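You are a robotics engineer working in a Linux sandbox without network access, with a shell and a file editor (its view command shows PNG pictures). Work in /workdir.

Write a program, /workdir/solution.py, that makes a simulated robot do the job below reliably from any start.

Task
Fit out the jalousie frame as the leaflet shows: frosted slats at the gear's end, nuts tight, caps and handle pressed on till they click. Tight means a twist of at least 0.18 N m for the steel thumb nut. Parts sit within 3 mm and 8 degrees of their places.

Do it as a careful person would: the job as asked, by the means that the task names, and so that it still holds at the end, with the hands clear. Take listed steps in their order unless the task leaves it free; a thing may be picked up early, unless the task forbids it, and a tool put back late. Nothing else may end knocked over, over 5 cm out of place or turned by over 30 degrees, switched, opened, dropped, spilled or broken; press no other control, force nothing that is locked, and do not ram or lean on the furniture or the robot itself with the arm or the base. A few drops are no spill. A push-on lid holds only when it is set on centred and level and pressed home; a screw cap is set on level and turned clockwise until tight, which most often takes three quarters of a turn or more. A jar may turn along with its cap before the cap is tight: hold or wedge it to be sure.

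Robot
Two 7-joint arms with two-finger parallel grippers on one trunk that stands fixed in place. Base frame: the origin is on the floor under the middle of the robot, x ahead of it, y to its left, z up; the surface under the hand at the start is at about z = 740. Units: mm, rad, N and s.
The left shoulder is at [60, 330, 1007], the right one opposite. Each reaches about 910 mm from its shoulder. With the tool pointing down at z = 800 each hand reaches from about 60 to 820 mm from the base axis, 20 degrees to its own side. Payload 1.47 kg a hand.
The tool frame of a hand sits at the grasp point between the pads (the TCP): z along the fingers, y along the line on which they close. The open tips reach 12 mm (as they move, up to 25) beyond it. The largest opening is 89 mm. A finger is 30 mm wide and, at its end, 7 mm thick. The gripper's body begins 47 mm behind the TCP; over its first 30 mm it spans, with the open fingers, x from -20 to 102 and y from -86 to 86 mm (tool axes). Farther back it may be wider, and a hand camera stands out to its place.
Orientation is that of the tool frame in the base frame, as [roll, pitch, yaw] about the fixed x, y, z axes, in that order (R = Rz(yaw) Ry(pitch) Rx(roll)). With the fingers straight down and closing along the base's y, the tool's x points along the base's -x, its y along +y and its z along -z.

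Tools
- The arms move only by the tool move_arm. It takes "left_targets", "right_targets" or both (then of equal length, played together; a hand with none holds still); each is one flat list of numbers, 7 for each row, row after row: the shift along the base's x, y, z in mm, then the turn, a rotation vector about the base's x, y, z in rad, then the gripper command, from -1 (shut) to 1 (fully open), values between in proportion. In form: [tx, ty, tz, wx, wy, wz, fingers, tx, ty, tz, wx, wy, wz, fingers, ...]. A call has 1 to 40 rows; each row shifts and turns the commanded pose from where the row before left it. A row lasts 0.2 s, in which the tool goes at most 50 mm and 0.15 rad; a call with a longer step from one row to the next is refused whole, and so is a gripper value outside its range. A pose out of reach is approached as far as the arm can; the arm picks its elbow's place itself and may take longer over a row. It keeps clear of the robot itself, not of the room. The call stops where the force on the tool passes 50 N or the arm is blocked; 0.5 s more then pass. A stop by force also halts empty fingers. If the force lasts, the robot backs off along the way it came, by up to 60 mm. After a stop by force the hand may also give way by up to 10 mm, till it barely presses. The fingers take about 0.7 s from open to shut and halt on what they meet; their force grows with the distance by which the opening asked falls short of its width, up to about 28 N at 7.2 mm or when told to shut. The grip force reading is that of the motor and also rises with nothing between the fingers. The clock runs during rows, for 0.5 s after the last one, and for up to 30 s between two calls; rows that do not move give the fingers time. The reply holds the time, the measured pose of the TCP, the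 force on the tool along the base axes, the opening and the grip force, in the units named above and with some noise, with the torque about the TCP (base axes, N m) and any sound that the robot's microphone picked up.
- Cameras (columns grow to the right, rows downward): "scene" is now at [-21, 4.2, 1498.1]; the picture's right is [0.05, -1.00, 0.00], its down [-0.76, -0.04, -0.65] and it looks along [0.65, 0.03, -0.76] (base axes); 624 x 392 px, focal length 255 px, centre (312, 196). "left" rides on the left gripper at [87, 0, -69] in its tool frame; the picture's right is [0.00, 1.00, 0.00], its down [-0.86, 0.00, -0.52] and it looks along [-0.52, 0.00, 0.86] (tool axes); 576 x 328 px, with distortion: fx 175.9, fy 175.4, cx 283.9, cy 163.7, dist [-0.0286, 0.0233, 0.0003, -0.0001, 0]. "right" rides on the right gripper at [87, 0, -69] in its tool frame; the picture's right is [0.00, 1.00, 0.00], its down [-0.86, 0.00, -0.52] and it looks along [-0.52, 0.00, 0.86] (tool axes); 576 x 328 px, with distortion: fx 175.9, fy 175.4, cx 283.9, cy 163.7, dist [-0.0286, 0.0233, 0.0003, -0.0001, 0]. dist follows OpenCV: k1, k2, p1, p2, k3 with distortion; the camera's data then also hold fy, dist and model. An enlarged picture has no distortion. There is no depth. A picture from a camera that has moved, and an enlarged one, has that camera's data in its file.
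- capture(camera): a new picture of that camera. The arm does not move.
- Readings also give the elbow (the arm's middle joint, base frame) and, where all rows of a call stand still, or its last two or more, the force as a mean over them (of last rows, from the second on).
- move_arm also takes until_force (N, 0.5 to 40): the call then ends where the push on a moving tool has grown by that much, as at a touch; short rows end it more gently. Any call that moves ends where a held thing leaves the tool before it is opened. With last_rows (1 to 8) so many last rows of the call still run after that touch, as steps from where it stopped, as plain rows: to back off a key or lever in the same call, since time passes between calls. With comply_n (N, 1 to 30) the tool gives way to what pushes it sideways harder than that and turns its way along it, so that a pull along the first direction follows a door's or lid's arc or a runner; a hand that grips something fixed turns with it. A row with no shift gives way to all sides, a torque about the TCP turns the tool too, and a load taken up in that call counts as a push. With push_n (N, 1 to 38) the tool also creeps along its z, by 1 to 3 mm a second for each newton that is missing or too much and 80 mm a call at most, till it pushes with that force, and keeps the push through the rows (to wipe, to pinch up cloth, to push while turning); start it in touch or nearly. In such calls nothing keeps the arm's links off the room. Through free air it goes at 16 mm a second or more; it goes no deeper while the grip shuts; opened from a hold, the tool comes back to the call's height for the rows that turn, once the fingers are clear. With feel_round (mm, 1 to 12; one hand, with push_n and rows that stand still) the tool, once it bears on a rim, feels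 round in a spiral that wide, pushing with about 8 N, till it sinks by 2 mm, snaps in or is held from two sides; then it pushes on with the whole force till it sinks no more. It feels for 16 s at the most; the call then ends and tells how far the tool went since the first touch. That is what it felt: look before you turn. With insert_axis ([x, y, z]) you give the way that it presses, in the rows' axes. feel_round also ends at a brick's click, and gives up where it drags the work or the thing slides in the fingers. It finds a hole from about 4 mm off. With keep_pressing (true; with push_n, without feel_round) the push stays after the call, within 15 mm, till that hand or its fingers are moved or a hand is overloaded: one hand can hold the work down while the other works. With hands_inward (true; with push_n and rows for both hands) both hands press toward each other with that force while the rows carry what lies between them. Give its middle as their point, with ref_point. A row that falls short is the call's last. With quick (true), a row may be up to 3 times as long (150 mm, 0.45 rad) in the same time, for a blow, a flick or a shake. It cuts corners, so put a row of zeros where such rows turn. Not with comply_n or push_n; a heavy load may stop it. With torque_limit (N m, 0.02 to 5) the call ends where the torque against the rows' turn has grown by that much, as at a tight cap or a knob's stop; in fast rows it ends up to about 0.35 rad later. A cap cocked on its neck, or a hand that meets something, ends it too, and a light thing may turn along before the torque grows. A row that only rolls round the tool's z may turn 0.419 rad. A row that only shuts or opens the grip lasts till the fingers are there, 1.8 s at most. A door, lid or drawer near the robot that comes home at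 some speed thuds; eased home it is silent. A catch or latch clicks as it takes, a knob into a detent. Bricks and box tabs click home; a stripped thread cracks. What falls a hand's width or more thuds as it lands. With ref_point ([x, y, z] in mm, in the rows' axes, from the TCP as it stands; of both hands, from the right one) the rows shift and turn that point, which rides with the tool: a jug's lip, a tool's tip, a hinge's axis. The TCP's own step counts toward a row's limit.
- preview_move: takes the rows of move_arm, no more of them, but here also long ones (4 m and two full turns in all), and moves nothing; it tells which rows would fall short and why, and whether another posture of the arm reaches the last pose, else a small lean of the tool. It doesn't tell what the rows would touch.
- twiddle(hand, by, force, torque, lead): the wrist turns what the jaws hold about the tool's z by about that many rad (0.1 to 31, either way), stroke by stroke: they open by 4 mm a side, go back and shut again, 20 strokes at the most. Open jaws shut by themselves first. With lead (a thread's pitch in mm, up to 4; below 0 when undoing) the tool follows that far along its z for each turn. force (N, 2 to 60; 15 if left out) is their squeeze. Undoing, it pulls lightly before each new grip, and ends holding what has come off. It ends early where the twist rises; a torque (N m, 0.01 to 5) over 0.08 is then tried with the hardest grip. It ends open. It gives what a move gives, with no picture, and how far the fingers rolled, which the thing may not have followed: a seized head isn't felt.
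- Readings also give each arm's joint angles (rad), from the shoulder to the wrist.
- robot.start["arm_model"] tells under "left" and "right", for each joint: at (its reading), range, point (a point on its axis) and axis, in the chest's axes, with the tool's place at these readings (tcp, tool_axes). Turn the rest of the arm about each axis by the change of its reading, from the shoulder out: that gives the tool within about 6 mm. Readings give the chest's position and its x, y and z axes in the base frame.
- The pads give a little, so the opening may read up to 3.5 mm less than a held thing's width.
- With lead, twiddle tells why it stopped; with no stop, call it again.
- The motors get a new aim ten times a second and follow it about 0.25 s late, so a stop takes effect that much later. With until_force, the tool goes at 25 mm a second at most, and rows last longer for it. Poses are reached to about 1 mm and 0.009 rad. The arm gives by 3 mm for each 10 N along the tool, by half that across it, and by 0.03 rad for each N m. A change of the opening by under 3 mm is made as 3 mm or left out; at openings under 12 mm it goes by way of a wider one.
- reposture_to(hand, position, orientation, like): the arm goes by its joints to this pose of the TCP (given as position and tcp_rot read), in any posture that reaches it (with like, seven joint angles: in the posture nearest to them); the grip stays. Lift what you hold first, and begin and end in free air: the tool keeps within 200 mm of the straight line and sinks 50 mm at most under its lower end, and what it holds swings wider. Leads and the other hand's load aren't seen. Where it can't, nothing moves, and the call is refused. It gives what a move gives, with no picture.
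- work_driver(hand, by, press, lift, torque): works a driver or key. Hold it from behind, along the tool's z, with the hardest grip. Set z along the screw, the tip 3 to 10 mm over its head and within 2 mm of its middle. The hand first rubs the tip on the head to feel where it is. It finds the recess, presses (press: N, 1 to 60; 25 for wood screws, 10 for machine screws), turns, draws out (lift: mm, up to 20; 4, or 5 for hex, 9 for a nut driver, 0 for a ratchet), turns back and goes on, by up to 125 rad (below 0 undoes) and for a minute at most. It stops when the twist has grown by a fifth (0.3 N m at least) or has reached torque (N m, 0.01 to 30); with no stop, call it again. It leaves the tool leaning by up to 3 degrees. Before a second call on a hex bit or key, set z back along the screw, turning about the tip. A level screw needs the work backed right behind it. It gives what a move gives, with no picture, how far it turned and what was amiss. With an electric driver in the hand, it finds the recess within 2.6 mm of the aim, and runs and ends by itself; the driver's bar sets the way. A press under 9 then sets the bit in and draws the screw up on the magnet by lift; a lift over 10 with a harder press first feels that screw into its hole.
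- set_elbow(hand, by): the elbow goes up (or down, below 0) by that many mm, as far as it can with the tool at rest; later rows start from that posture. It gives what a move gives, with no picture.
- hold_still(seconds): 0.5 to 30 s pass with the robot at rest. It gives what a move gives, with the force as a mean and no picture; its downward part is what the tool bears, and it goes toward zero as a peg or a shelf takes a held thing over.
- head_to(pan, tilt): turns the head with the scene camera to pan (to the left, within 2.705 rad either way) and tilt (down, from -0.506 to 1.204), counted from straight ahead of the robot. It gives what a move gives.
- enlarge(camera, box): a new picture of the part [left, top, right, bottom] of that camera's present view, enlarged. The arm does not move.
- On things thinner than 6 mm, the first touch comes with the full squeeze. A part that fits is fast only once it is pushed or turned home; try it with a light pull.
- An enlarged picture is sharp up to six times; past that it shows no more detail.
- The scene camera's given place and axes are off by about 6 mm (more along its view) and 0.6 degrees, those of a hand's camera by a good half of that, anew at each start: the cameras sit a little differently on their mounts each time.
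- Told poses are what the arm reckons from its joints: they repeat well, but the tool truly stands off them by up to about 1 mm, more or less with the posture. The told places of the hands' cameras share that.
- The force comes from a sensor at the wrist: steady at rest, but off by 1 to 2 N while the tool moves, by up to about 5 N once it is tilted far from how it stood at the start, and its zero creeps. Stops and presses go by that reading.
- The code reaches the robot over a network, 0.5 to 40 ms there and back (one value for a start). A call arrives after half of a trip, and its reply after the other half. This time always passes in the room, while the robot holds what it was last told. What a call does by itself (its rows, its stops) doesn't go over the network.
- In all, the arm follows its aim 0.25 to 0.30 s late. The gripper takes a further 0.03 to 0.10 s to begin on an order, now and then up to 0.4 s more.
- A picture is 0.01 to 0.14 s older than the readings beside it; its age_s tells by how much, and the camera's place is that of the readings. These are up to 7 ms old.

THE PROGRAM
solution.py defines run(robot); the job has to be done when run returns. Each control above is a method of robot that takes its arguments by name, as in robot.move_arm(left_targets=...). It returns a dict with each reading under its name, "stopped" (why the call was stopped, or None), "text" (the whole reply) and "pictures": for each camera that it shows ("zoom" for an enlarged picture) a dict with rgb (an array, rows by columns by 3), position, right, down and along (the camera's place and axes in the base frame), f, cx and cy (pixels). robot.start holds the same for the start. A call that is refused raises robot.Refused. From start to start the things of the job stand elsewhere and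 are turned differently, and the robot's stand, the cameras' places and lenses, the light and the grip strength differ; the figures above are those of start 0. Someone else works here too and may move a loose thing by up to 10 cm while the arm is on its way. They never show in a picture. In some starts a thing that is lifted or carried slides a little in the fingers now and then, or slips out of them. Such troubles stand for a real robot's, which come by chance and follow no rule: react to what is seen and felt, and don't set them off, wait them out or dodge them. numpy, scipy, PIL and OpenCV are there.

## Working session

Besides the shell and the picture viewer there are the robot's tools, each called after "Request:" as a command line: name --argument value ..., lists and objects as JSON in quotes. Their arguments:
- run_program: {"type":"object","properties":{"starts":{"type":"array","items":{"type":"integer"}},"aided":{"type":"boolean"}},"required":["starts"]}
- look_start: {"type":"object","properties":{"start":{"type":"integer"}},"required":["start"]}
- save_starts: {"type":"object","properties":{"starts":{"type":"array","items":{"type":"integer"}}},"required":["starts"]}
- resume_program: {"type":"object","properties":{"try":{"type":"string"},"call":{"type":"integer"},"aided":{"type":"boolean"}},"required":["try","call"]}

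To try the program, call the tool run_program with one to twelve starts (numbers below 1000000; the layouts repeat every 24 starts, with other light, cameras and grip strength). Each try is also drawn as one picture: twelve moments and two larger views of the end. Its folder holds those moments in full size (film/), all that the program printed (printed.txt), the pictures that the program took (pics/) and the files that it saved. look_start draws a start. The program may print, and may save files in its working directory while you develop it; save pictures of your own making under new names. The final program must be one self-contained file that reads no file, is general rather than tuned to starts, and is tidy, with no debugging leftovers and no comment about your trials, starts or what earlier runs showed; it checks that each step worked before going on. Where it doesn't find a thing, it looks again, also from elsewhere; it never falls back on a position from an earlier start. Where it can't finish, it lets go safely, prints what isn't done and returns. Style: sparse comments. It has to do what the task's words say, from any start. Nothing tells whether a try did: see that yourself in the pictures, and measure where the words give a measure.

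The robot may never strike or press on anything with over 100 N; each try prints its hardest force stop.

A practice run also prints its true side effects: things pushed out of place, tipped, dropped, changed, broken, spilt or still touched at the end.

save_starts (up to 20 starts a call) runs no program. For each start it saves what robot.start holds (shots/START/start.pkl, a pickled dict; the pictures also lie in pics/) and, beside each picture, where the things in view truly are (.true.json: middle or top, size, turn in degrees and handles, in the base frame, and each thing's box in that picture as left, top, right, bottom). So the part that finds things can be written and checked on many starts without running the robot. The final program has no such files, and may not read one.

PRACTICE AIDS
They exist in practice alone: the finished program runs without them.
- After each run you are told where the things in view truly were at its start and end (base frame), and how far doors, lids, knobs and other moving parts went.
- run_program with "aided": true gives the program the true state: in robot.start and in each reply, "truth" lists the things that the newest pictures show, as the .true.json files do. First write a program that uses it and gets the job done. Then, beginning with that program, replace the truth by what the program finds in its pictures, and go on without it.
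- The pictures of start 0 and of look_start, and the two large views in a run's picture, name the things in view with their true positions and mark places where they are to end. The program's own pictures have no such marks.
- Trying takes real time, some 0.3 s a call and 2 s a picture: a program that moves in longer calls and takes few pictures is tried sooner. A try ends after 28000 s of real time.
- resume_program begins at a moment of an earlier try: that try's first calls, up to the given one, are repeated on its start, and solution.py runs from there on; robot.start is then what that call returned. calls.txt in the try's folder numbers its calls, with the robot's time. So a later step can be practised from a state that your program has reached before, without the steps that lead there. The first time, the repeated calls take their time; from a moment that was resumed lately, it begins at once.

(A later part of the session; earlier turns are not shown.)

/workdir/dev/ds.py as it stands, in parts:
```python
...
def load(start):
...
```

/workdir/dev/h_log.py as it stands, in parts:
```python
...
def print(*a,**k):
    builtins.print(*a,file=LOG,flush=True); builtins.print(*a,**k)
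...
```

```bash
cd /workdir && cat src/p3_arm.py src/p4_plan.py
```

```text
# Arms

LENS_AT, LENS_ALONG = np.array([87.0, 0, -69]), np.array([-0.516, 0, 0.857])
FULL_REACH = 649.0


class Arm:
    def __init__(self, link, side):
        self.link, self.side, self.sign = link, side, 1 if side == 'left' else -1
        start = link.robot.start
        model, chest = start['arm_model'][side], pose(start['chest position'], np.array(start['chest axes']).T)
        self.rest, self.limits = np.array(model['at']), np.array(model['range'])
        self.pivots = out_of(chest, np.array(model['point']))
        self.axes = unit(np.array(model['axis']) @ chest[:3, :3].T)
        self.tool = chest @ pose(model['tcp'], Rotation.from_matrix(np.array(model['tool_axes']).T).as_matrix())
        self.shoulder = self.pivots[0]
        camera, self.optics = camera_of(start['pictures'][side])
        self.mount, self.lens = inverse(self.X) @ camera, Lens()
        self.aim, self.order = self.X, 1.0
        self.home = pose([300, self.sign * 560, 1080], pointing(self.sign * 0.7))
        self.frame = self.part = self.grasp = self.pick = self.hold = self.gripped = self.tare = None

    def read(self, name):
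        return np.array(self.link.readings[f'{self.side}_{name}'], float)

    @property
    def X(self):
        return pose(self.read('position'), Rotation.from_euler('xyz', self.read('tcp_rot')).as_matrix())

    @property
    def width(self):
        return float(self.read('gripper_width'))

    @property
    def force(self):
        return self.read('ft_force')

    @property
    def joints(self):
        return self.read('joint angles')

    def forward(self, q):
        """The tool's pose and the joints' pivots and axes."""
        R, t, pivots, axes = np.eye(3), np.zeros(3), [], []
        for pivot, axis, change in zip(self.pivots, self.axes, q - self.rest):
            pivots.append(R @ pivot + t)
            axes.append(R @ axis)
            Q = turn(axis * change)
            t, R = t + R @ (pivot - Q @ pivot), R @ Q
        return pose(t, R) @ self.tool, np.array(pivots), np.array(axes)

    def stretch(self, X):
        """The distance from shoulder to wrist that this tool pose needs."""
        w = X[..., :3, 3] - 247 * X[..., :3, 2] - self.shoulder
        along = (w * X[..., :3, 2]).sum(-1)
        return np.hypot(np.sqrt(np.abs((w * w).sum(-1) - along ** 2)) - 76, along)

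    def solve(self, X, q=None):
        """Joint angles for a tool pose, elbow up, or None."""
        if self.stretch(X) > FULL_REACH - 1:
            return None
        if q is None:
            w = X[:3, 3] - 247 * X[:3, 2] - self.shoulder
            bend = 2 * np.arccos(max(self.stretch(X), 200) / (FULL_REACH + 10))
            lift = np.arctan2(norm(w[:2]), w[2]) - bend / 2
            lean = np.arctan2(X[:2, 2] @ unit(w[:2]), -X[2, 2])
            q = np.array([np.arctan2(w[1], w[0]) * np.sign(self.axes[0][2]), lift, 0, bend, 0,
                          np.pi - lift - bend - lean, 0])
            Y, _, axes = self.forward(q)
            x = swing(X[:3, 2], Y[:3, 2]) @ X[:3, 0]
            q[6] = np.arctan2(np.cross(Y[:3, 0], x) @ axes[6], Y[:3, 0] @ x)
        q = np.array(q)
        for _ in range(50):
            Y, pivots, axes = self.forward(q)
            error = np.r_[(X[:3, 3] - Y[:3, 3]) / 300, rotvec(X[:3, :3] @ Y[:3, :3].T)]
            J = np.c_[np.cross(axes, Y[:3, 3] - pivots) / 300, axes].T
            pseudo = J.T @ np.linalg.inv(J @ J.T + 2e-5 * np.eye(6))
            ease = -q * [0, 0, 0.3, 0, 0.1, 0, 0]
            step = pseudo @ error + ease - pseudo @ (J @ ease)
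            q += step * min(1, 0.4 / np.abs(step).max())
            if np.abs(error).max() < 3e-4 and np.abs(step).max() < 0.01:
                break
        q[6] = (q[6] + np.pi) % (2 * np.pi) - np.pi
        return q if np.abs(error).max() < 2e-3 and self.slack(q) > 0.03 and q[3] > 0.4 else None

    def slack(self, q):
        return min((q - self.limits[:, 0]).min(), (self.limits[:, 1] - q).min())

    def bulk(self):
        """(shape, pose) of the hand and the links."""
        solids, ends = [(hand_shape(round(self.width)), self.X)], self.forward(self.joints)[1][[1, 3, 5]]
        for a, b in zip(ends, [*ends[1:], out_of(self.X, -200 * EZ)]):
            link = Shape(10)
            link.rod(0, 0, -50, norm(b - a) + 50, 65, rims=())
            solids.append((link, pose(a, swing(EZ, b - a + 1e-3 * EX))))
        return solids

    def check_grip(self):
        if self.part and self.width < self.gripped - 2.5:
            raise Trouble(f'the {self.part.kind} has slipped')

    def rows(self, rows, **options):
        """Plays rows of (shift, turn) and returns why they were stopped, if they were."""
        for first in range(0, len(rows), 40):
            part = rows[first:first + 40]
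            flat = [float(x) for row in part for x in (*row, self.order)]
            stopped = self.link.call('move_arm', **{self.side + '_targets': flat}, **options)['stopped']
            for row in part:
                self.aim = pose(self.aim[:3, 3] + row[:3], turn(row[3:]) @ self.aim[:3, :3])
            miss = self.X[:3, 3] - self.aim[:3, 3]
            if stopped or set(options) - {'until_force'} or norm(miss) > 8 + 1.5 * norm(self.force):
                self.aim = self.X
            elif norm(miss) < 1.5:
                self.aim = moved(self.aim, 0.25 * miss)
            self.check_grip()
            if stopped:
                return stopped

    def line(self, X, step=30.0, wait=0, **options):
        shift, twist = X[:3, 3] - self.aim[:3, 3], rotvec(X[:3, :3] @ self.aim[:3, :3].T)
        count = int(max(norm(shift) / step, norm(twist) / 0.12)) + 1
        return self.rows([np.r_[shift, twist] / count] * count + [np.zeros(6)] * wait, **options)

    def shift(self, by, step=30.0, **options):
        return self.line(moved(self.aim, by), step, **options)

    def open_to(self, width):
        self.order = float(np.clip(width / 44.5 - 1, -1, 1))
        self.rows([np.zeros(6)] * 3)

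    def bear_down(self, force, lowest_z):
        """Touches down and pushes ever harder until it clicks, giving way to what pushes sideways."""
        clicks, zero = self.link.clicks, self.force
        self.shift((lowest_z - self.aim[2, 3]) * EZ, 1.5, until_force=3)
        for _ in range(24):
            load = self.force - zero
            if self.link.clicks > clicks or load[2] > force - 1 or self.X[2, 3] < lowest_z + 1:
                break
            step = np.r_[0.25 * load[:2], -0.3 * min(10, force + 2 - load[2]), 0, 0, 0]
            if self.rows([step / 2] * 2 + [np.zeros(6)] * 2):
                break
        self.link.note('   push', _, self.X[:3, 3] - self.aim[:3, 3], round(self.X[2, 3] - lowest_z, 1), load)
        self.line(self.X, 5)
        return self.link.clicks > clicks

    def jump(self, X, q, halvings=3):
        """Goes to X by the joints, in shorter legs if the whole way is refused."""
        angles = Rotation.from_matrix(X[:3, :3]).as_euler('xyz')
        try:
            reply = self.link.call('reposture_to', hand=self.side, position=X[:3, 3].tolist(),
                                   orientation=angles.tolist(), like=q.tolist())
        except Trouble:
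            if not halvings:
                raise
            half = (self.joints + q) / 2
            return self.jump(self.forward(half)[0], half, halvings - 1) or self.jump(X, q, halvings - 1)
        self.aim = self.X if reply['stopped'] else X
        self.check_grip()
        return reply['stopped']

    def photo(self, target, span):
        """An enlarged picture of a point, about span mm wide."""
        picture = self.link.enlarge(self.side, self.optics, into(self.X @ self.mount, target), span)
        return Photo(picture, self.lens, [(hand_outline(round(self.width)), self.X)])


def camera_of(picture):
    """A camera's pose, and its focal length, centre and size."""
    return (pose(picture['position'], np.c_[picture['right'], picture['down'], picture['along']]),
            (picture['f'], np.array([picture['cx'], picture['cy']]), np.array(picture['rgb'].shape[1::-1])))


def hand_outline(width):
    """The part of the hand that its own camera sees."""
    s = Shape(10)
    s.boxes = hand_shape(width).boxes[:9]
    return s


class Link:
    """The robot, its newest readings and what it has heard."""

    def __init__(self, robot):
        self.robot, self.readings, self.clicks, self.still = robot, dict(robot.start), 0, False

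    def call(self, name, **arguments):
        try:
            reply = getattr(self.robot, name)(**arguments)
        except self.robot.Refused as refusal:
            raise Trouble(f'{name} was refused: {refusal}')
        self.readings.update(reply)
        heard = ' '.join(line for line in reply['text'].splitlines() if line.startswith('heard'))
        self.clicks += heard.count('snap') + heard.count('click')
        self.still = name in ('hold_still', 'enlarge')
        return reply

    def enlarge(self, camera, optics, q, span):
        """A picture about span mm wide round the point q, which is given in the camera's axes."""
        f, centre, size = optics
        half = size / np.clip(size[0] * q[2] / f / span, 1, 6) / 2
        middle = np.clip(centre + f * q[:2] / max(q[2], 1), half, size - half)
        if not self.still:
            self.call('hold_still', seconds=0.5)
        box = [int(round(x)) for x in np.r_[middle - half, middle + half]]
        return self.call('enlarge', camera=camera, box=box)['pictures']['zoom']


# Planning

class Part:
    def __init__(self, kind, X, score=1.0, frosted=False):
        self.kind, self.shape, self.X, self.score, self.frosted = kind, FINE[kind], X, score, frosted
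        self.fitted = self.fast = self.lost = False
        self.turned = self.misses = self.handled = 0
        self.failed = []

    @property
    def place(self):
        return self.X[:3, 3]

    @property
    def points(self):
        return out_of(self.X, self.shape.cloud())

    @property
    def top(self):
        return self.points[:, 2].max()

    @property
    def tilt(self):
        return angle(self.X[:3, 2], EZ)

    @property
    def slotted(self):
        return self.kind == 'slat' and self.tilt < 7 * DEG

    @property
    def bulky(self):
        return self.kind in LONG and not self.lost

    def off(self, G):
        """How far the part is from G: sideways, upward and in attitude."""
        twist = angle(self.X[:3, 2], G[:3, 2])
        if self.kind not in ROUND:
            twist = max(twist, np.arccos(min(abs(self.X[:3, 0] @ G[:3, 0]), 1)))
        return norm((self.place - G[:3, 3])[:2]), self.place[2] - G[2, 3], twist


def gap(shape, X, points, limit=40.0):
    """The least distance from a shape to the points, up to a limit."""
    lo, hi = shape.bounds()
    P = into(X, points)
    P = P[((P > lo - limit) & (P < hi + limit)).all(1)]
    return min(limit, shape.distance(P).min()) if len(P) else limit


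@functools.lru_cache(None)
def hand_corners(width):
    return np.array([c for box in hand_shape(width).boxes for c in itertools.product(*zip(*box))])


def headroom(T, width):
    return (T[..., 2, :3] @ hand_corners(width).T).min(-1) + T[..., 2, 3] - TABLE


def arm_gap(arm, q, points):
    """The least distance from wrist and forearm to the points and the table."""
    T, pivots, _ = arm.forward(q)
    balls = np.vstack([np.linspace(pivots[3], pivots[5], 6), T[:3, 3] - np.outer([205, 255], T[:3, 2])])
    points = points[points[:, 2] > balls[:, 2].min() - 110]
    return min([balls[:, 2].min() - TABLE] + [norm(points - ball).min() for ball in balls if len(points)]) - 62


# Where the pads hold a part: middle, closing axis, width, depths behind the tips, cost.
GRIPS = {
    'slat': [((0, y, z), EX, 5, (depth,), abs(y) / 60 + cost) for y in range(-90, 91, 30)
             for z, depth, cost in ((20, 20, 0), (26, 14, 1.5))]
            + [((0, y, 0), EZ, 75, (1.5,), abs(abs(y) - 40) / 20) for y in range(-80, 81, 40)],
    'bar': [((x, 0, 1), EY, 18, (4,), abs(x) / 40) for x in (0, -60, 60)]
           + [((x, -4, 0), EZ, 9, (4,), abs(x) / 40) for x in (0, -60, 60)],
    'cap': [((0, 0, 1), EX, 15, (6, 4), 0), ((0, 0, 4), EX, 15, (4,), 0.8), ((0, 0, 0), EZ, 18, (4,), 3)],
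    'spindle': [((0, 0, -2), EX, 18, (6, 4), 0), ((0, 0, 16), EX, 8, (7, 4), 1.5), ((0, 0, 0), EZ, 56, (3,), 4)],
    'housing': [((0, 0, 6), turn(yaw * DEG * EZ)[0], 34, (8, 5), 0) for yaw in range(0, 180, 15)],
    'nut': [((0, 0, 11), EX, 25, (4, 7), 0), ((0, 0, -6), EX, 15, (5,), 2), ((0, 0, 0), EZ, 32, (5,), 3)],
    'handle': [((0, 0, -2), EY, 16, (5,), 0), ((0, 0, 8.5), EX, 48, (4, 2.5), 0.3), ((0, 0, -9), EX, 16, (4,), 2),
               ((0, 0, 0), EZ, 32, (4,), 3), ((0, -2.7, 0), -tilted(112)[1], 33, (4,), 3)],
}
STEEPEST = {'slat': 55, 'bar': 30, 'cap': 75, 'spindle': 75, 'housing': 35, 'nut': 1, 'handle': 75}
USABLE_REACH = 641.0


class Grasp:
    """A way to hold a kind of part: tool is the tool's pose in the part's frame."""

    def __init__(self, tool, middle, width, cost):
        self.tool, self.middle, self.width, self.cost = tool, middle, width, cost
        self.lean = angle(tool[:3, 2], -EZ)


class Move:
    """The tool at T with joint angles q, the fingers opening by slack."""

    def __init__(self, cost, T, q, slack):
        self.cost, self.T, self.q, self.slack = cost, T, q, slack


@functools.lru_cache(None)
def grasps(kind):
    found = []
    for middle, axis, width, depths, cost in GRIPS[kind]:
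        middle, by_ends = np.array(middle, float), axis[2] > 0
        spots = [(side, depth, 0.3 * rank + (side / 10) ** 2) for rank, depth in enumerate(depths)
                 for side in (0, -7, 7)] + [(side, depths[-1], abs(side) - 8.5) for side in (-12.5, -11, 11, 12.5)]
        leans = range(-175, 181, 5) if kind not in LONG and np.abs(axis[:2]).min() < 0.01 else range(-60, 61, 5)
        for c, lean in itertools.product((axis, -axis)[:1 + by_ends], (0,) if by_ends and kind in ROUND else leans):
            z = turn(c * lean * DEG) @ (np.cross(axis, LENGTHWISE.get(kind, EX)) if by_ends else -EZ)
            R = np.c_[np.cross(c, z), c, z]
            for side, depth, price in spots:
                tool = pose(middle - R @ [side, 0, tip_reach(width) - depth], R)
                if gap(hand_shape(width + 6), tool, FINE[kind].cloud(), 3) > 1.5:
                    found.append(Grasp(tool, middle, width, cost + price))
    return found


def spun(X, kind):
    """The poses in which a part looks the same as at X."""
    if kind in ROUND and abs(X[2, 2]) < 0.99:
        X = X @ pose(R=turn(np.arctan2(-X[2, 0], X[2, 1]) * EZ))
    return [X @ pose(R=turn(yaw * DEG * EZ)) for yaw in range(0, 360, 15 if kind in ROUND else 180)]


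def gripped_poses(part, skews):
    """(cost, pose) that a part may take as the pads close: a slat rocks in its slot, and a skew grip turns a part."""
    if part.slotted:
        pivot = pose(out_of(part.X, -22 * EZ), swing(part.X[:3, 2], EZ) @ part.X[:3, :3])
        rocks = (0, -3, 3) + (-6, 6) * (part.misses < 2)
        return [(a * a / 5, pivot @ pose(R=turn(a * DEG * EY)) @ pose(22 * EZ)) for a in rocks]
    return [(abs(a) / 4, pose(part.place, turn(a * DEG * EZ) @ part.X[:3, :3])) for a in skews]


def upward(T):
    """The steepest way up that runs along the pads."""
    return unit(EZ - T[2, 1] * T[:3, 1])


def strain(arm, T, width, slant=0.45):
    """What reach and tilt cost for a stack of tool poses. Slant limits the slope of the closing axis."""
    stretch = arm.stretch(T)
    cost = (np.maximum(stretch - 610, 0) / 25) ** 2 + (np.arccos(np.clip(-T[:, 2, 2], -1, 1)) / 0.9) ** 2
    possible = (stretch < USABLE_REACH) & (headroom(T, width) > 0.4) & (np.abs(T[:, 2, 1]) < slant)
    return np.where(possible, cost + 6 * np.abs(T[:, 2, 1]), np.inf)


def alike(T, U):
    """Which of a stack of tool poses put the fingers much where U does."""
    return (norm(T[:, :3, 3] - U[:3, 3]) < 4) & (np.abs((T * U)[:, :3, 1:3].sum(1)) > 0.97).all(1)


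def posture(arm, T, points):
    """Joint angles that hold the tool at T clear of everything, or None."""
    q = arm.solve(T)
    if q is not None and arm.slack(q) > 0.12 and q[3] < 2.9 and abs(q[2]) < 0.9 and arm_gap(arm, q, points) > 8:
        return q


class Planner:
    """Chooses grasps among the given obstacle points."""

    def __init__(self, points):
        self.points, self.rated = points, {}

    def rate(self, arm, T, width, slacks, own):
        key = (arm.side, width, slacks, *np.round(T[:3].ravel() * 50))
        if key not in self.rated:
            near = self.points[norm(self.points - T[:3, 3]) < 230]
            room = lambda w: min(gap(hand_shape(w), T, near, 8), 2.5 * headroom(T, w))
            cramped = lambda room: np.inf if room < 1 else (8 - room) ** 2 / 20
            shut = room(width)
            swept = None if own is None else np.vstack([own - rise * upward(T) for rise in (0, 10, 20)])
            costs = [(cramped(min(shut, room(width + s))) + 6 / s + s / 60, s) for s in slacks
                     if shut > 1 and width + s < 89 and (own is None or gap(hand_shape(width + s), T, swept, 3) > 1.5)]
            cost, slack = min(costs + [(np.inf, 0)])
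            q = posture(arm, T, self.points) if cost < np.inf else None
            cost += np.inf if q is None else (q[6] / 3) ** 2 + (max(q[3] - 2.6, 0) / 0.3) ** 2 + q[2] ** 2
            self.rated[key] = cost, q, slack
        return self.rated[key]

    def cheapest(self, arm, costs, T, width, slacks, budget=60.0, own=None):
        """The best Move to one of the tool poses T, or None."""
        best = None
        for i in np.argsort(costs):
            if costs[i] + 0.9 >= budget:
                break
            more, q, slack = self.rate(arm, T[i], width, slacks, own)
            if costs[i] + more < budget:
                budget = costs[i] + more
                best = Move(budget, T[i], q, slack)
        return best

    def plan(self, arm, part, goals, steepest=180, skews=(0,)):
        """The best (cost, grasp, pick, place) that takes the part to one of the goals (cost, pose), or None."""
        kind, own, slant = part.kind, part.points, 0.72 if part.kind in LONG else 0.45
        extras, starts = map(np.array, zip(*[(c, X) for c, S in gripped_poses(part, skews) for X in spun(S, kind)]))
        prices, ends = map(np.array, zip(*[(c, X) for c, G in goals for X in spun(G, kind)]))
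        options = []
        for g in (g for g in grasps(kind) if g.lean < steepest * DEG + 1e-3):
            A = starts @ g.tool
            a = extras + strain(arm, A, g.width, slant) + 8 * sum(alike(A, U) for U in part.failed) ** 3
            if a.min() < np.inf:
                b = prices + strain(arm, ends @ g.tool, g.width, slant)
                options.append((g.cost + a.min() + b.min(), g, a, A, b))
        best, bound, patience = None, 60.0, 60
        for floor, g, a, A, b in sorted(options, key=lambda o: o[0]):
            patience -= best is not None
            if floor + 2 > bound or not patience:
                break
            pick = self.cheapest(arm, a, A, g.width, (26, 18, 12, 7), bound - g.cost - b.min() - 0.7, own)
            place = pick and self.cheapest(arm, b, ends @ g.tool, g.width, (11, 6), bound - g.cost - pick.cost)
            if place:
                bound = g.cost + pick.cost + place.cost
                best = bound, g, pick, place
        return best


def raised(arm, T, z):
    """T lifted to height z at least, and drawn in as far as the reach asks."""
    limit = max(arm.stretch(T), 625)
    U = moved(T, max(z - T[2, 3], 0) * EZ)
    while arm.stretch(U) > limit + 0.01:
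        U = moved(U, 3 * unit((arm.shoulder - U[:3, 3] + 247 * U[:3, 2]) * [1, 1, 0]))
    return U


def free_room(arm, q, points):
    """The least distance from the arm and its load to anything."""
    T, width = arm.forward(q)[0], round(arm.width)
    room = min(gap(hand_shape(width), T, points), headroom(T, width), arm_gap(arm, q, points))
    if arm.part:
        X = T @ arm.hold
        room = min(room, gap(arm.part.shape, X, points), lowest(arm.part.kind, X) - TABLE)
    return room


def passable(arm, q0, q1, points):
    count = int(np.abs(q1 - q0).max() / 0.07) + 3
    return all(free_room(arm, q, points) > 22 for q in np.linspace(q0, q1, count))
```

```bash
cd /workdir && cat src/p1_geom.py
```

```text
"""Fits out the jalousie frame in the leaflet's order.

Things are found by matching edge models to pictures. Grasps are chosen by
reach and clearance, and every joint is checked by depth, force or sound.
"""
import contextlib
import functools
import itertools

import cv2
import numpy as np
from scipy.spatial.transform import Rotation

DEG = np.pi / 180
EX, EY, EZ = np.eye(3)
TABLE = 740.0


class Trouble(Exception):
    """A step did not work."""


# Geometry. Poses are 4 x 4 matrices.

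def norm(v):
    return np.linalg.norm(v, axis=-1)


def unit(v):
    return v / np.maximum(norm(v), 1e-12)[..., None]


def turn(w):
    a = np.sqrt(w[0] ** 2 + w[1] ** 2 + w[2] ** 2)
    if a < 1e-12:
        return np.eye(3)
    x, y, z = w[0] / a, w[1] / a, w[2] / a
    K = np.array([[0, -z, y], [z, 0, -x], [-y, x, 0]])
    return np.eye(3) + np.sin(a) * K + (1 - np.cos(a)) * K @ K


def rotvec(R):
    return Rotation.from_matrix(R).as_rotvec()


def angle(a, b):
    return np.arccos(np.clip(unit(a) @ unit(b), -1, 1))


def swing(a, b):
    """The shortest rotation that takes direction a to b."""
    return turn(unit(np.cross(a, b)) * angle(a, b))


def around(axis, count):
    """Unit vectors all round an axis."""
    a = np.linspace(0, 2 * np.pi, count, endpoint=False)
    return np.c_[np.cos(a), np.sin(a), 0 * a] @ swing(EZ, axis + 1e-6 * EX).T


def pose(t=(0, 0, 0), R=np.eye(3)):
    X = np.eye(4)
    X[:3, :3], X[:3, 3] = R, t
    return X


def inverse(X):
    return pose(-X[:3, 3] @ X[:3, :3], X[:3, :3].T)


def moved(X, shift):
    return pose(X[:3, 3] + shift, X[:3, :3])


def into(X, P):
    return (P - X[:3, 3]) @ X[:3, :3]


def out_of(X, P):
    return P @ X[:3, :3].T + X[:3, 3]


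def pointing(yaw, lean=0.0):
    """Fingers down, the camera's side toward yaw, the fingertips leaning that way."""
    return turn(yaw * EZ) @ turn(-lean * EY) @ np.diag([1.0, -1, -1])


class Shape:
    """Boxes and upright rods: their edges for matching, their bulk for hiding and clearance."""

    def __init__(self, step):
        self.step = step
        self.P, self.T = np.zeros((0, 3)), np.zeros((0, 3))
        self.boxes, self.rods, self.pillows = [], [], []
        self.skin = None

    def add(self, P, T):
        self.P, self.T = np.vstack([self.P, P]), np.vstack([self.T, np.broadcast_to(T, P.shape)])

    def spread(self, a, b):
        n = int(norm(b - a) / self.step + 0.7)
        return a + np.outer((np.arange(n) + 0.5) / max(n, 1), b - a)

    def line(self, a, b):
        a, b = np.array(a, float), np.array(b, float)
        self.add(self.spread(a, b), unit(b - a))

    def ring(self, x, y, z, r):
        a = np.linspace(0, 2 * np.pi, max(12, int(2 * np.pi * r / self.step)), endpoint=False)
        c, s = np.cos(a), np.sin(a)
        self.add(np.c_[x + r * c, y + r * s, z + 0 * a], np.c_[-s, c, 0 * a])

    def box(self, a, b, edges='all'):
        lo, hi = np.minimum(a, b).astype(float), np.maximum(a, b).astype(float)
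        self.boxes.append((lo, hi))
        for k, u, v in itertools.product(range(3), (lo, hi), (lo, hi)):
            a = lo.copy()
            a[k - 1], a[k - 2] = u[k - 1], v[k - 2]
            b = np.where(np.arange(3) == k, hi, a)
            if {'all': True, 'upper': b[2] == hi[2], 'top': a[2] == hi[2], 'none': False}[edges]:
                self.line(a, b)

    def rod(self, x, y, z0, z1, r, rims=(0, 1)):
        self.rods.append((x, y, z0, z1, r))
        for k in rims:
            self.ring(x, y, (z0, z1)[k], r)

    def pillow(self, lo, hi, r):
        lo, hi = np.array(lo, float), np.array(hi, float)
        self.pillows.append((lo + r, hi - r, r))
        self.boxes.append((lo + 0.3 * r, hi - 0.3 * r))

    def outline(self, eye):
        """Points and tangents of the edges seen from eye."""
        P, T = [self.P], [self.T]
        for x, y, z0, z1, r in self.rods:
            e = eye[:2] - (x, y)
            c = r / max(norm(e), r)
            e = unit(e)
            for side in (-1, 1):
                q = (x, y) + r * (c * e + side * np.sqrt(1 - c * c) * np.array([-e[1], e[0]]))
                P.append(self.spread(np.r_[q, z0], np.r_[q, z1]))
                T.append(np.broadcast_to(EZ, P[-1].shape))
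        for (lo, hi, r), axis, side in itertools.product(self.pillows, np.eye(3), (-1, 1)):
            n = side * unit(np.cross(axis, eye - (lo + hi) / 2))
            corner = np.where(n > 0, hi, lo)
            P.append(self.spread(np.where(axis, lo, corner), np.where(axis, hi, corner)) + r * n)
            T.append(np.broadcast_to(axis, P[-1].shape))
        for lo, hi, r in self.pillows:
            n = around(eye - (lo + hi) / 2, int(2 * np.pi * r / self.step))
            P.append(np.where(n > 0, hi, lo) + r * n)
            T.append(unit(np.cross(n, eye - P[-1])))
        P, T = np.vstack(P), np.vstack(T)
        seen = ~self.hides(P, eye)
        return P[seen], T[seen]

    def hides(self, P, eye, skin=0.12):
        d = eye - P
        d = np.where(np.abs(d) < 1e-9, 1e-9, d)
        hidden = np.zeros(len(P), bool)
        for lo, hi in self.boxes:
            a, b = (lo + skin - P) / d, (hi - skin - P) / d
            hidden |= np.maximum(np.minimum(a, b).max(1), 0) < np.minimum(np.maximum(a, b).min(1), 1)
        A = d[:, 0] ** 2 + d[:, 1] ** 2
        for x, y, z0, z1, r in self.rods:
            u, v = P[:, 0] - x, P[:, 1] - y
            B = u * d[:, 0] + v * d[:, 1]
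            w = np.sqrt(np.maximum(B * B - A * (u * u + v * v - (r - skin) ** 2), 0))
            a, b = (z0 + skin - P[:, 2]) / d[:, 2], (z1 - skin - P[:, 2]) / d[:, 2]
            enter = np.maximum(np.maximum((-B - w) / A, np.minimum(a, b)), 0)
            hidden |= enter < np.minimum(np.minimum((w - B) / A, np.maximum(a, b)), 1)
        return hidden

    def distance(self, P):
        d = np.full(len(P), 1e4)
        for lo, hi in self.boxes:
            q = np.maximum(lo - P, P - hi)
            d = np.minimum(d, norm(np.maximum(q, 0)) + np.minimum(q.max(1), 0))
        for x, y, z0, z1, r in self.rods:
            q = np.c_[np.hypot(P[:, 0] - x, P[:, 1] - y) - r, np.maximum(z0 - P[:, 2], P[:, 2] - z1)]
            d = np.minimum(d, norm(np.maximum(q, 0)) + np.minimum(q.max(1), 0))
        return d

    def bounds(self):
        return self.cloud().min(0), self.cloud().max(0)

    def cloud(self):
        """Points on the surface."""
        if self.skin is None:
            ticks = lambda a, b: np.linspace(a, b, int((b - a) / max(4, (b - a) / 32)) + 2)
            points = []
            for lo, hi in self.boxes:
                G = np.stack(np.meshgrid(*map(ticks, lo, hi)), -1).reshape(-1, 3)
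                points.append(G[((G == lo) | (G == hi)).any(1)])
            for x, y, z0, z1, r in self.rods:
                a, z = np.meshgrid(np.linspace(0, 2 * np.pi, 8 + 4 * int(r / 3), endpoint=False), ticks(z0, z1))
                points.append(np.c_[x + r * np.cos(a.ravel()), y + r * np.sin(a.ravel()), z.ravel()])
            self.skin = np.vstack(points)
        return self.skin


# Models. Fixtures have their origin on the table, parts in their middle.

ROWS, SLOTS = (-90, -30, 30, 90), (-75, -25, 25, 75)
PIN_Y, JAMB_TOP, PLATE_TOP = 145, 40, 20
GEAR, STUD_X = np.array([-85.0, -200, 0]), 40


def frame_shape(step, pins):
    s = Shape(step)
    s.box([-139.8, -159.7, 0], [-30.2, -225, PLATE_TOP], 'upper')
    for side in (-1, 1):
        s.box([-139.8, side * 125, 0], [139.8, side * 159.7, JAMB_TOP], 'upper')
        s.box([side * 122.2, -125, 0], [side * 139.8, 125, 29.2], 'top')
        for end in (-1, 1):
            s.box([end * 139.8, side * 55.4, 0], [end * 157.7, side * 104.6, 17], 'top')
        for x in ROWS:
            s.box([x - 7, side * 104, 0], [x + 7, side * 125, 72], 'none')
    if pins:
        s.step = 1.0
        s.ring(*GEAR[:2], PLATE_TOP, 4.5)
        tips = [(x, y, JAMB_TOP, 61.7 if abs(x) > 60 else 53) for x in ROWS for y in (-PIN_Y, PIN_Y)]
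        for x, y, foot, top in tips + [(GEAR[0] + d, GEAR[1], PLATE_TOP, 40) for d in (-STUD_X, STUD_X)]:
            s.rod(x, y, foot, top - 1, 2.8, rims=())
            s.ring(x, y, top, 1.8)
    return s


def board_shape(step, whole=True):
    s = Shape(step)
    if whole:
        s.box([-134.8, -99.8, 0], [134.8, 99.8, 8.7], 'top')
    else:
        for u, v in itertools.product((-1, 1), (-1, 1)):
            s.box([u * 128, v * 93, 0], [u * 138, v * 103, 9], 'none')
    for x in (-60, 60):
        s.box([x - 3.6, 12, 9], [x + 3.6, 90, 16], 'none')
    s.rod(105, -75, 9, 22, 9.9)
    for x, y in ((-35, -75), (-35, -25), (39, -75)):
        s.rod(x, y, 9, 21, 2.5, rims=())
    return s


def rack_shape(step, filled=()):
    s = Shape(step)
    s.box([-100, -100, 0], [100, 100, 12], 'top')
    for x, u, v in itertools.product(SLOTS, (-1, 1), (-1, 1)):
        s.box([x + 3.7 * u, 72.4 * v, 12], [x + 16 * u, 97 * v, 42], 'top')
    for x in filled:
        s.box([x - 2.5, -119.8, 12], [x + 2.5, 119.8, 87])
    return s


def leaflet_shape(step):
    s = Shape(step)
    s.box([0, -220, 0], [3, 220, 300], 'none')
    for a, b in (((-210, 0), (-210, 300)), ((210, 0), (210, 300)), ((-210, 0), (210, 0)), ((-210, 300), (210, 300))):
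        s.line((0, *a), (0, *b))
    return s


def bar_marks(step):
    """A bar's holes and ends, which tell it from other straight edges."""
    s = Shape(step)
    s.box([-106, -9, -4.5], [106, 9, 4.5], 'none')
    for x, z in itertools.product(ROWS, (-4.5, 4.5)):
        s.ring(x, 0, z, 3.2)
    for x, side in itertools.product((-106, 106), (-1, 1)):
        s.line([x, -9, 4.5 * side], [x, 9, 4.5 * side])
        s.line([x, 9 * side, -4.5], [x, 9 * side, 4.5])
    return s


def part_shape(kind, step):
    s = Shape(step)
    if kind == 'slat':
        s.box([-2.5, -119.8, -37.5], [2.5, 119.8, 37.5])
    elif kind == 'bar':
        s.box([-106, -9, -4.5], [106, 9, 4.5])
        for x, z in itertools.product(ROWS, (-4.5, 4.5)):
            s.ring(x, 0, z, 3.2)
    elif kind == 'cap':
        s.rod(0, 0, -9, 7, 7.5)
        s.rod(0, 0, 7, 9, 5.5, rims=(1,))
        s.ring(0, 0, -9, 3.8)
    elif kind == 'spindle':
        s.rod(0, 0, -26.8, -15, 3.9)
        s.rod(0, 0, -15, 6, 8.9)
        s.rod(0, 0, 6, 26.6, 3.9)
        s.rod(0, 0, -28, 28, 2.8)
    elif kind == 'housing':
        s.rod(0, 0, -13.5, 13.5, 17)
        s.ring(0, 0, 13.5, 5.3)
        s.box([-34, -10, -13.5], [34, 10, -8.3], 'none')
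        for side in (-1, 1):
            s.rod(side * STUD_X, 0, -13.5, -8.3, 10.5)
            s.ring(side * STUD_X, 0, -8.3, 4.4)
            for z in (-13.5, -8.3):
                s.line([-34, side * 10, z], [34, side * 10, z])
    elif kind == 'nut':
        s.rod(0, 0, -16, 5, 7.5)
        s.rod(0, 0, 5, 16, 12.6)
        for z in (-16, 16):
            s.ring(0, 0, z, 3.5)
    elif kind == 'handle':
        s.rod(0, 0, -16, 6.2, 7.9)
        s.rod(0, 0, 6.2, 7.8, 6.3, rims=(1,))
        s.ring(0, 0, -16, 4.5)
        s.pillow([-23.9, -4.1, 1.8], [23.9, 4.1, 16], 3)
    return s


@functools.lru_cache(None)
def wire(shape):
    """A shape with every one of its edges."""
    s = Shape(2)
    for lo, hi in shape.boxes:
        s.box(lo, hi)
    for rod in shape.rods:
        s.rod(*rod)
    return s


def tip_reach(width):
    """How far the fingertips stand beyond the TCP at this opening."""
    return np.sqrt(55 ** 2 - (width / 2 - 9) ** 2) - 29.9


@functools.lru_cache(None)
def hand_shape(width):
    s, h, tip = Shape(10), width / 2, tip_reach(width)
    for side in (-1, 1):
        s.box([-15.5, side * h, tip - 40], [15.5, side * (h + 7), tip], 'none')
        s.box([-8.5, side * h, tip - 40], [8.5, side * (h + 13.5), tip - 9], 'none')
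        s.box([-14, side * h, tip - 56], [14, side * (h + 22), tip - 39], 'none')
        s.box([-14, side * h, tip - 90], [14, side * min(h + 50, 86), tip - 54], 'none')
    s.box([-21, -52, -80], [28, 52, -47], 'none')
    s.box([-57, -17, -122], [-30, 17, -79], 'none')
    s.box([-39, -52, -200], [39, 52, -80], 'none')
    s.box([30, -16, -128], [112, 16, -76], 'none')
    s.box([80, -16, -80], [103, 16, -65], 'none')
    return s


COUNTS = {'slat': 4, 'bar': 2, 'cap': 4, 'spindle': 1, 'housing': 1, 'nut': 2, 'handle': 1}
LONG, ROUND = ('slat', 'bar'), ('cap', 'spindle', 'nut')
FINE = {kind: part_shape(kind, 2.0 if kind in LONG else 0.8) for kind in COUNTS}
LENGTHWISE, BAR_MARKS = {'slat': EY, 'bar': EX}, bar_marks(1.2)
FRAME, BARE_FRAME = frame_shape(3, True), frame_shape(4, False)
BOARD, BOARD_TRIM = board_shape(3), board_shape(3, whole=False)
RACK, LEAFLET = rack_shape(3), leaflet_shape(5)
```

```bash
cd /workdir && ls runs/034_start275 runs/034_start275/film && cat runs/034_start275/printed.txt && sed -n 130,185p runs/034_start275/calls.txt | cut -c1-200; cat dev/mont.py; cat dev/h_log.py; cat build.sh
```

```text
runs/034_start275:
calls.txt
film
film.png
pics
printed.txt
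solution.py

runs/034_start275/film:
00_0s.png
01_25s.png
02_48s.png
03_133s.png
04_178s.png
05_228s.png
06_297s.png
07_380s.png
08_490s.png
09_659s.png
10_813s.png
11_963s.png
Trying again: the slat does not go in.
Trying again: the slat is not where it was.
Trying again: the slat was missed.
Trying again: the slat was missed.
Stopped: the slat is nowhere to be seen. Not done: slat, bar, bar, cap, cap, cap, cap, spindle, housing, nut, nut, handle.
130 281.7 s hold_still
131 281.8 s enlarge
132 283.6 s move_arm
133 284.6 s move_arm
134 288.1 s move_arm
135 289.7 s move_arm
136 291.7 s move_arm
137 292.7 s hold_still
138 294.1 s move_arm
139 295.1 s move_arm
140 296.9 s reposture_to
141 297.9 s move_arm
142 298.9 s hold_still
143 298.9 s enlarge
144 305.3 s enlarge
145 306.7 s move_arm
146 308.4 s move_arm
147 313.9 s move_arm
148 331.1 s move_arm
149 333.1 s move_arm
150 350.3 s move_arm
151 353.3 s move_arm
152 354.4 s move_arm
153 355.5 s hold_still
154 355.5 s enlarge
155 361.7 s enlarge
156 363.2 s move_arm
157 364.8 s move_arm
158 366.6 s move_arm
159 379.7 s move_arm
160 381.5 s move_arm
161 398.7 s move_arm
162 401.7 s move_arm
163 402.7 s move_arm
164 403.7 s hold_still
165 403.7 s enlarge
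166 409.7 s enlarge
167 412.0 s move_arm
168 417.1 s move_arm
169 418.9 s move_arm
170 436.1 s move_arm
171 438.0 s move_arm
172 449.0 s move_arm
173 451.9 s move_arm
174 453.2 s move_arm
175 454.6 s move_arm
176 455.8 s move_arm
177 457.0 s move_arm
178 458.0 s hold_still
179 458.0 s enlarge
180 460.1 s move_arm
181 462.4 s reposture_to
182 463.4 s hold_still
183 463.4 s enlarge
184 465.5 s reposture_to
185 466.5 s hold_still
import sys, glob
from PIL import Image, ImageDraw
def mont(files,out,cols=3,rot=0,scale=1.0,label=True):
    ims=[Image.open(f).convert('RGB') for f in files]
    if rot: ims=[i.rotate(rot,expand=True) for i in ims]
    if scale!=1: ims=[i.resize((int(i.width*scale),int(i.height*scale)),Image.LANCZOS) for i in ims]
    w=max(i.width for i in ims); h=max(i.height for i in ims)
    rows=(len(ims)+cols-1)//cols
    M=Image.new('RGB',(w*cols,h*rows))
    for k,i in enumerate(ims):
        if label: ImageDraw.Draw(i).text((3,3),files[k].split('/')[-1],fill=(255,255,0))
        M.paste(i,((k%cols)*w,(k//cols)*h))
    M.save(out)
if __name__=='__main__':
    import argparse
    a=argparse.ArgumentParser(); a.add_argument('files',nargs='+'); a.add_argument('-o',default='/workdir/pics/m.png'); a.add_argument('-c',type=int,default=3); a.add_argument('-r',type=int,default=0); a.add_argument('-s',type=float,default=1)
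    a=a.parse_args(); mont(a.files,a.o,a.c,a.r,a.s)


import time, builtins
np.set_printoptions(precision=2,suppress=True,linewidth=200)
LOG=open('log.txt','w')
def print(*a,**k):
    builtins.print(*a,file=LOG,flush=True); builtins.print(*a,**k)
def note(self,*a): builtins.print('[%6.1f %3d cpu %3.0f]'%(self.readings['t'],NCALL[0],time.process_time()),*a,file=LOG,flush=True)
Link.note=note
Scene.note=lambda self,*a: self.link.note(*a)
_call=Link.call
NCALL=[0]
def call(self,name,**a):
    try: r=_call(self,name,**a)
    except Trouble as e:
        self.note('    < REFUSED',e); raise
    NCALL[0]+=1
    if (r['stopped'] and 'as much as was asked' not in r['stopped']) or 'out of reach' in r['text'] or 'heard' in r['text']:
        self.note('    <',name,{k:v for k,v in a.items() if 'targets' not in k and k not in('like','position','orientation','insert_axis')},'|',' / '.join(l for l in r['text'].splitlines() if not l.startswith(('left_','right_','chest','head pan','left joints','right joints','t:')))[:500])
    return r
Link.call=call
import pickle
def _ph(p): return dict(png=cv2.imencode('.png',p.rgb)[1],f=p.f,centre=p.centre,told=p.told,error=p.lens.error.copy(),grey=p.lens.grey,blockers=[(s.boxes,s.rods,X) for s,X in p.blockers])
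def dump(self,tag,photos,**k):
    pickle.dump(dict(k,photos=[_ph(p) for p in photos],fix={n:v[1] for n,v in self.fixtures.items()},parts=[(p.kind,p.X,p.score,p.frosted,p.fitted) for p in self.parts],frames=[a.frame for a in self.arms]),open('d%04d_%s_%s.pkl'%(NCALL[0],tag,k.get('kind')),'wb'))
Scene.dump=dump
#!/bin/bash
cd /workdir; cat src/p[1-9]*.py "$@" > solution.py; python3 -m py_compile solution.py && wc -l solution.py
```

```bash
cd /workdir && ls runs/034_start275/pics | tr '\n' ' ' | cut -c1-1500; P=runs/034_start275/pics; python3 dev/mont.py $P/155_zoom.png $P/168_zoom.png $P/169_zoom.png $P/182_zoom.png $P/183_zoom.png $P/195_zoom.png -c 2 -s 1.2
```

```text
000_left.json 000_left.png 000_right.json 000_right.png 000_scene.json 000_scene.png 005_zoom.json 005_zoom.png 009_zoom.json 009_zoom.png 013_zoom.json 013_zoom.png 017_zoom.json 017_zoom.png 021_zoom.json 021_zoom.png 025_zoom.json 025_zoom.png 030_zoom.json 030_zoom.png 034_zoom.json 034_zoom.png 038_zoom.json 038_zoom.png 042_zoom.json 042_zoom.png 046_zoom.json 046_zoom.png 049_zoom.json 049_zoom.png 050_zoom.json 050_zoom.png 051_zoom.json 051_zoom.png 052_zoom.json 052_zoom.png 053_zoom.json 053_zoom.png 054_zoom.json 054_zoom.png 055_zoom.json 055_zoom.png 056_zoom.json 056_zoom.png 057_zoom.json 057_zoom.png 058_zoom.json 058_zoom.png 059_zoom.json 059_zoom.png 060_zoom.json 060_zoom.png 061_zoom.json 061_zoom.png 063_zoom.json 063_zoom.png 067_zoom.json 067_zoom.png 071_zoom.json 071_zoom.png 077_zoom.json 077_zoom.png 081_zoom.json 081_zoom.png 085_zoom.json 085_zoom.png 098_zoom.json 098_zoom.png 099_zoom.json 099_zoom.png 108_zoom.json 108_zoom.png 112_zoom.json 112_zoom.png 116_zoom.json 116_zoom.png 121_zoom.json 121_zoom.png 135_zoom.json 135_zoom.png 136_zoom.json 136_zoom.png 144_zoom.json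 144_zoom.png 148_zoom.json 148_zoom.png 151_zoom.json 151_zoom.png 155_zoom.json 155_zoom.png 168_zoom.json 168_zoom.png 169_zoom.json 169_zoom.png 182_zoom.json 182_zoom.png 183_zoom.json 183_zoom.png 195_zoom.json 195_zoom.png 196_zoom.json 196_zoom.png 210_zoom.json 210_zoom.png 215_zoom.json 215_zoom.png 218_zoom.json 218_zoom.png 221_zoom.json 221_zoom.png 222_zoom.js
```

View /workdir/pics/m.png

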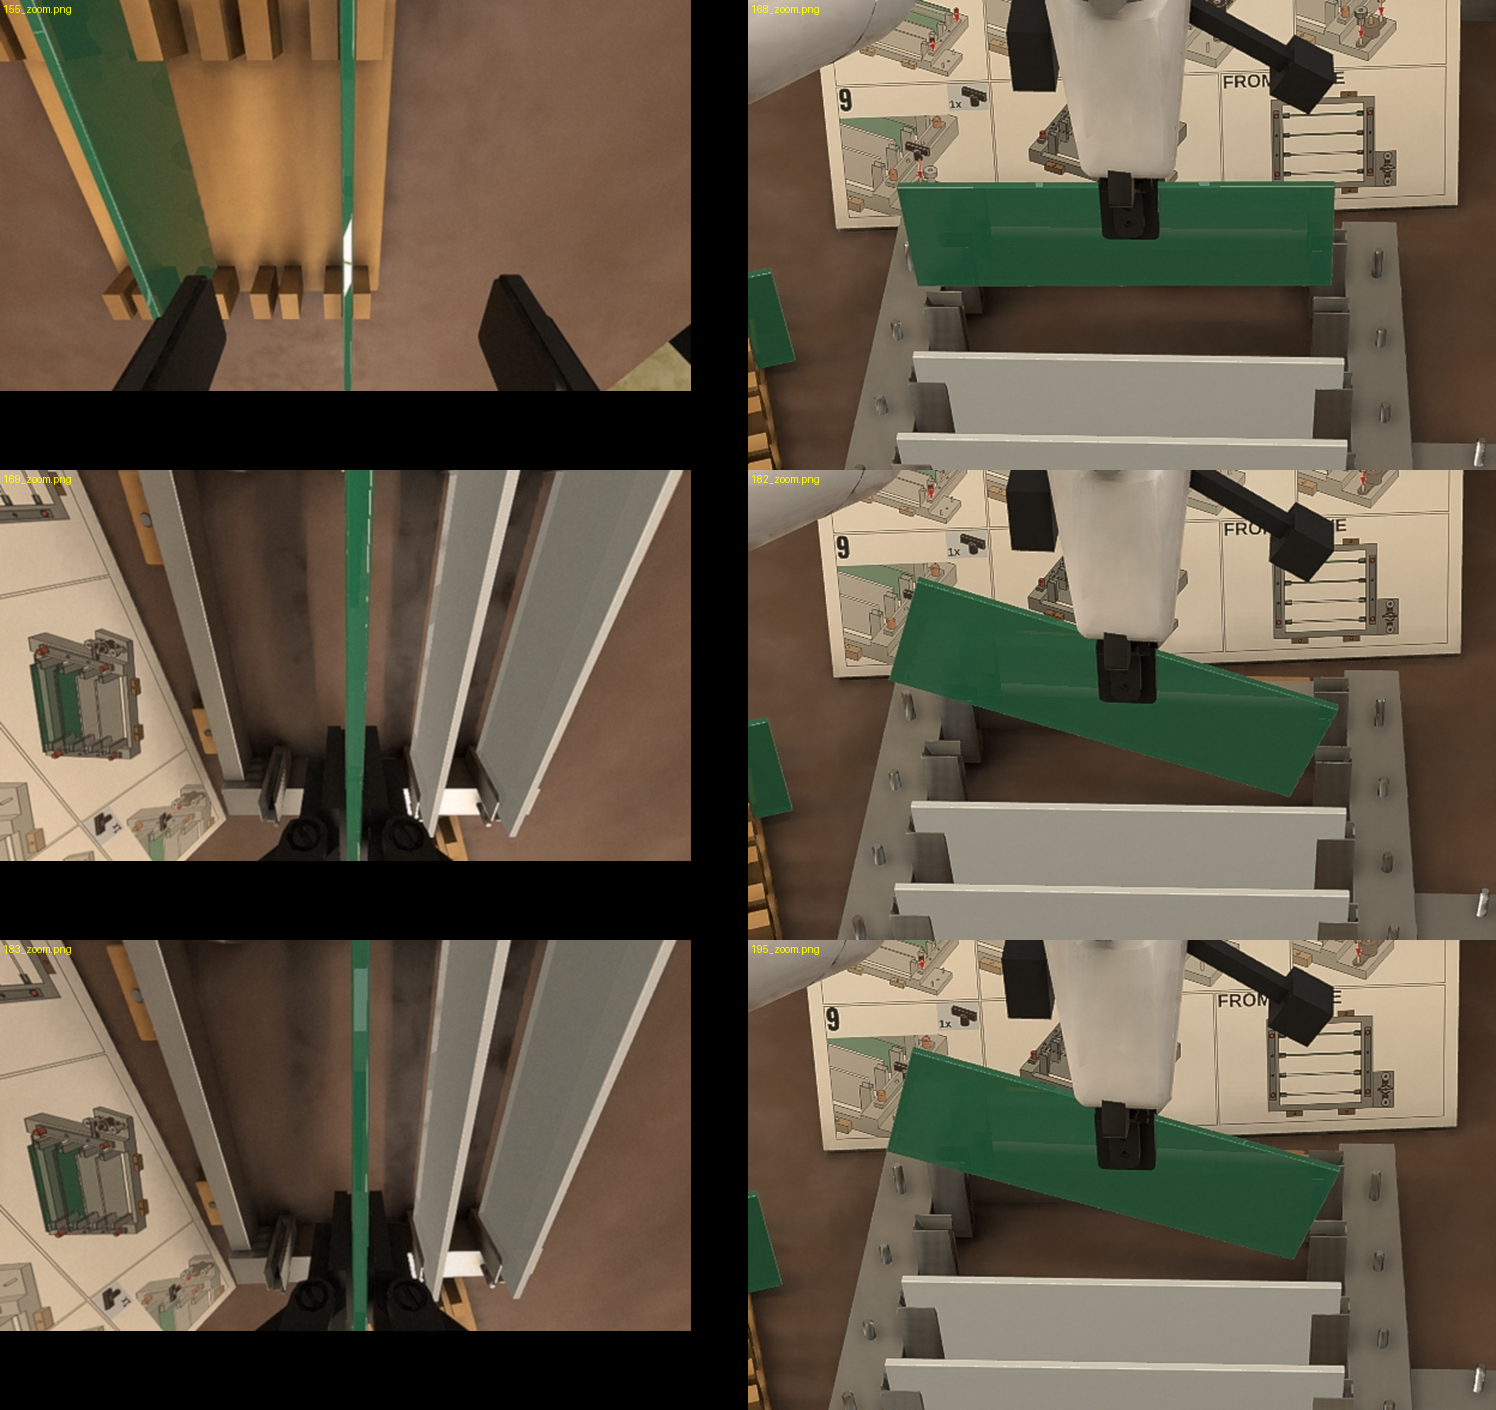

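```bash
cd /workdir && python3 - <<'E'
import json
for k in range(24):
    try: t=json.load(open(f'dev/truth{k}.json'))
    except Exception as e: print(k,'none'); continue
    if k==0: print(str(t)[:900])
    break
E
ls shots | tr '\n' ' '; cat dev/sub.py; cat dev/lg.sh
```

```text
{'T': [{'name': 'frosted glass slat', 'centre': [623.0, 419.0, 789.0], 'size': [240.0, 5.0, 75.0], 'yaw': -92.0, 'tilt': 0, 'foot_top_z': [752.0, 827.0]}, {'name': 'frosted glass slat', 'centre': [723.0, 416.0, 789.0], 'size': [240.0, 5.0, 75.0], 'yaw': -92.0, 'tilt': 0, 'foot_top_z': [752.0, 827.0]}, {'name': 'green glass slat', 'centre': [573.0, 420.0, 789.0], 'size': [240.0, 5.0, 75.0], 'yaw': -92.0, 'tilt': 0, 'foot_top_z': [752.0, 827.0]}, {'name': 'green glass slat', 'centre': [673.0, 418.0, 789.0], 'size': [240.0, 5.0, 75.0], 'yaw': -92.0, 'tilt': 0, 'foot_top_z': [752.0, 827.0]}, {'name': 'link bar', 'centre': [625.0, -187.0, 760.0], 'size': [18.0, 212.0, 9.0], 'yaw': -86.0, 'tilt': 0, 'foot_top_z': [756.0, 765.0]}, {'name': 'link bar', 'centre': [629.0, -239.0, 760.0], 'size': [18.0, 212.0, 9.0], 'yaw': -86.0, 'tilt': 0, 'foot_top_z': [756.0, 765.0]}, {'name': 'worm spindle', 'c
0 1 10 11 12 13 14 15 16 17 18 19 2 3 4 5 6 7 8 9 def sub(f,a,b):
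    f='/workdir/src/'+[x for x in __import__('os').listdir('/workdir/src') if x.startswith('p%d'%f)][0]
    s=open(f).read(); assert s.count(a)==1,(f,a,s.count(a)); open(f,'w').write(s.replace(a,b))
#!/bin/bash
# compact log view
grep -v identify /workdir/runs/$1/log.txt | grep -v "^      " | sed -E 's/ cpu +[0-9]+\]/]/; s/ +/ /g; s/([0-9]\.[0-9]{2})[0-9]+/\1/g' | cut -c1-${W:-170}
```

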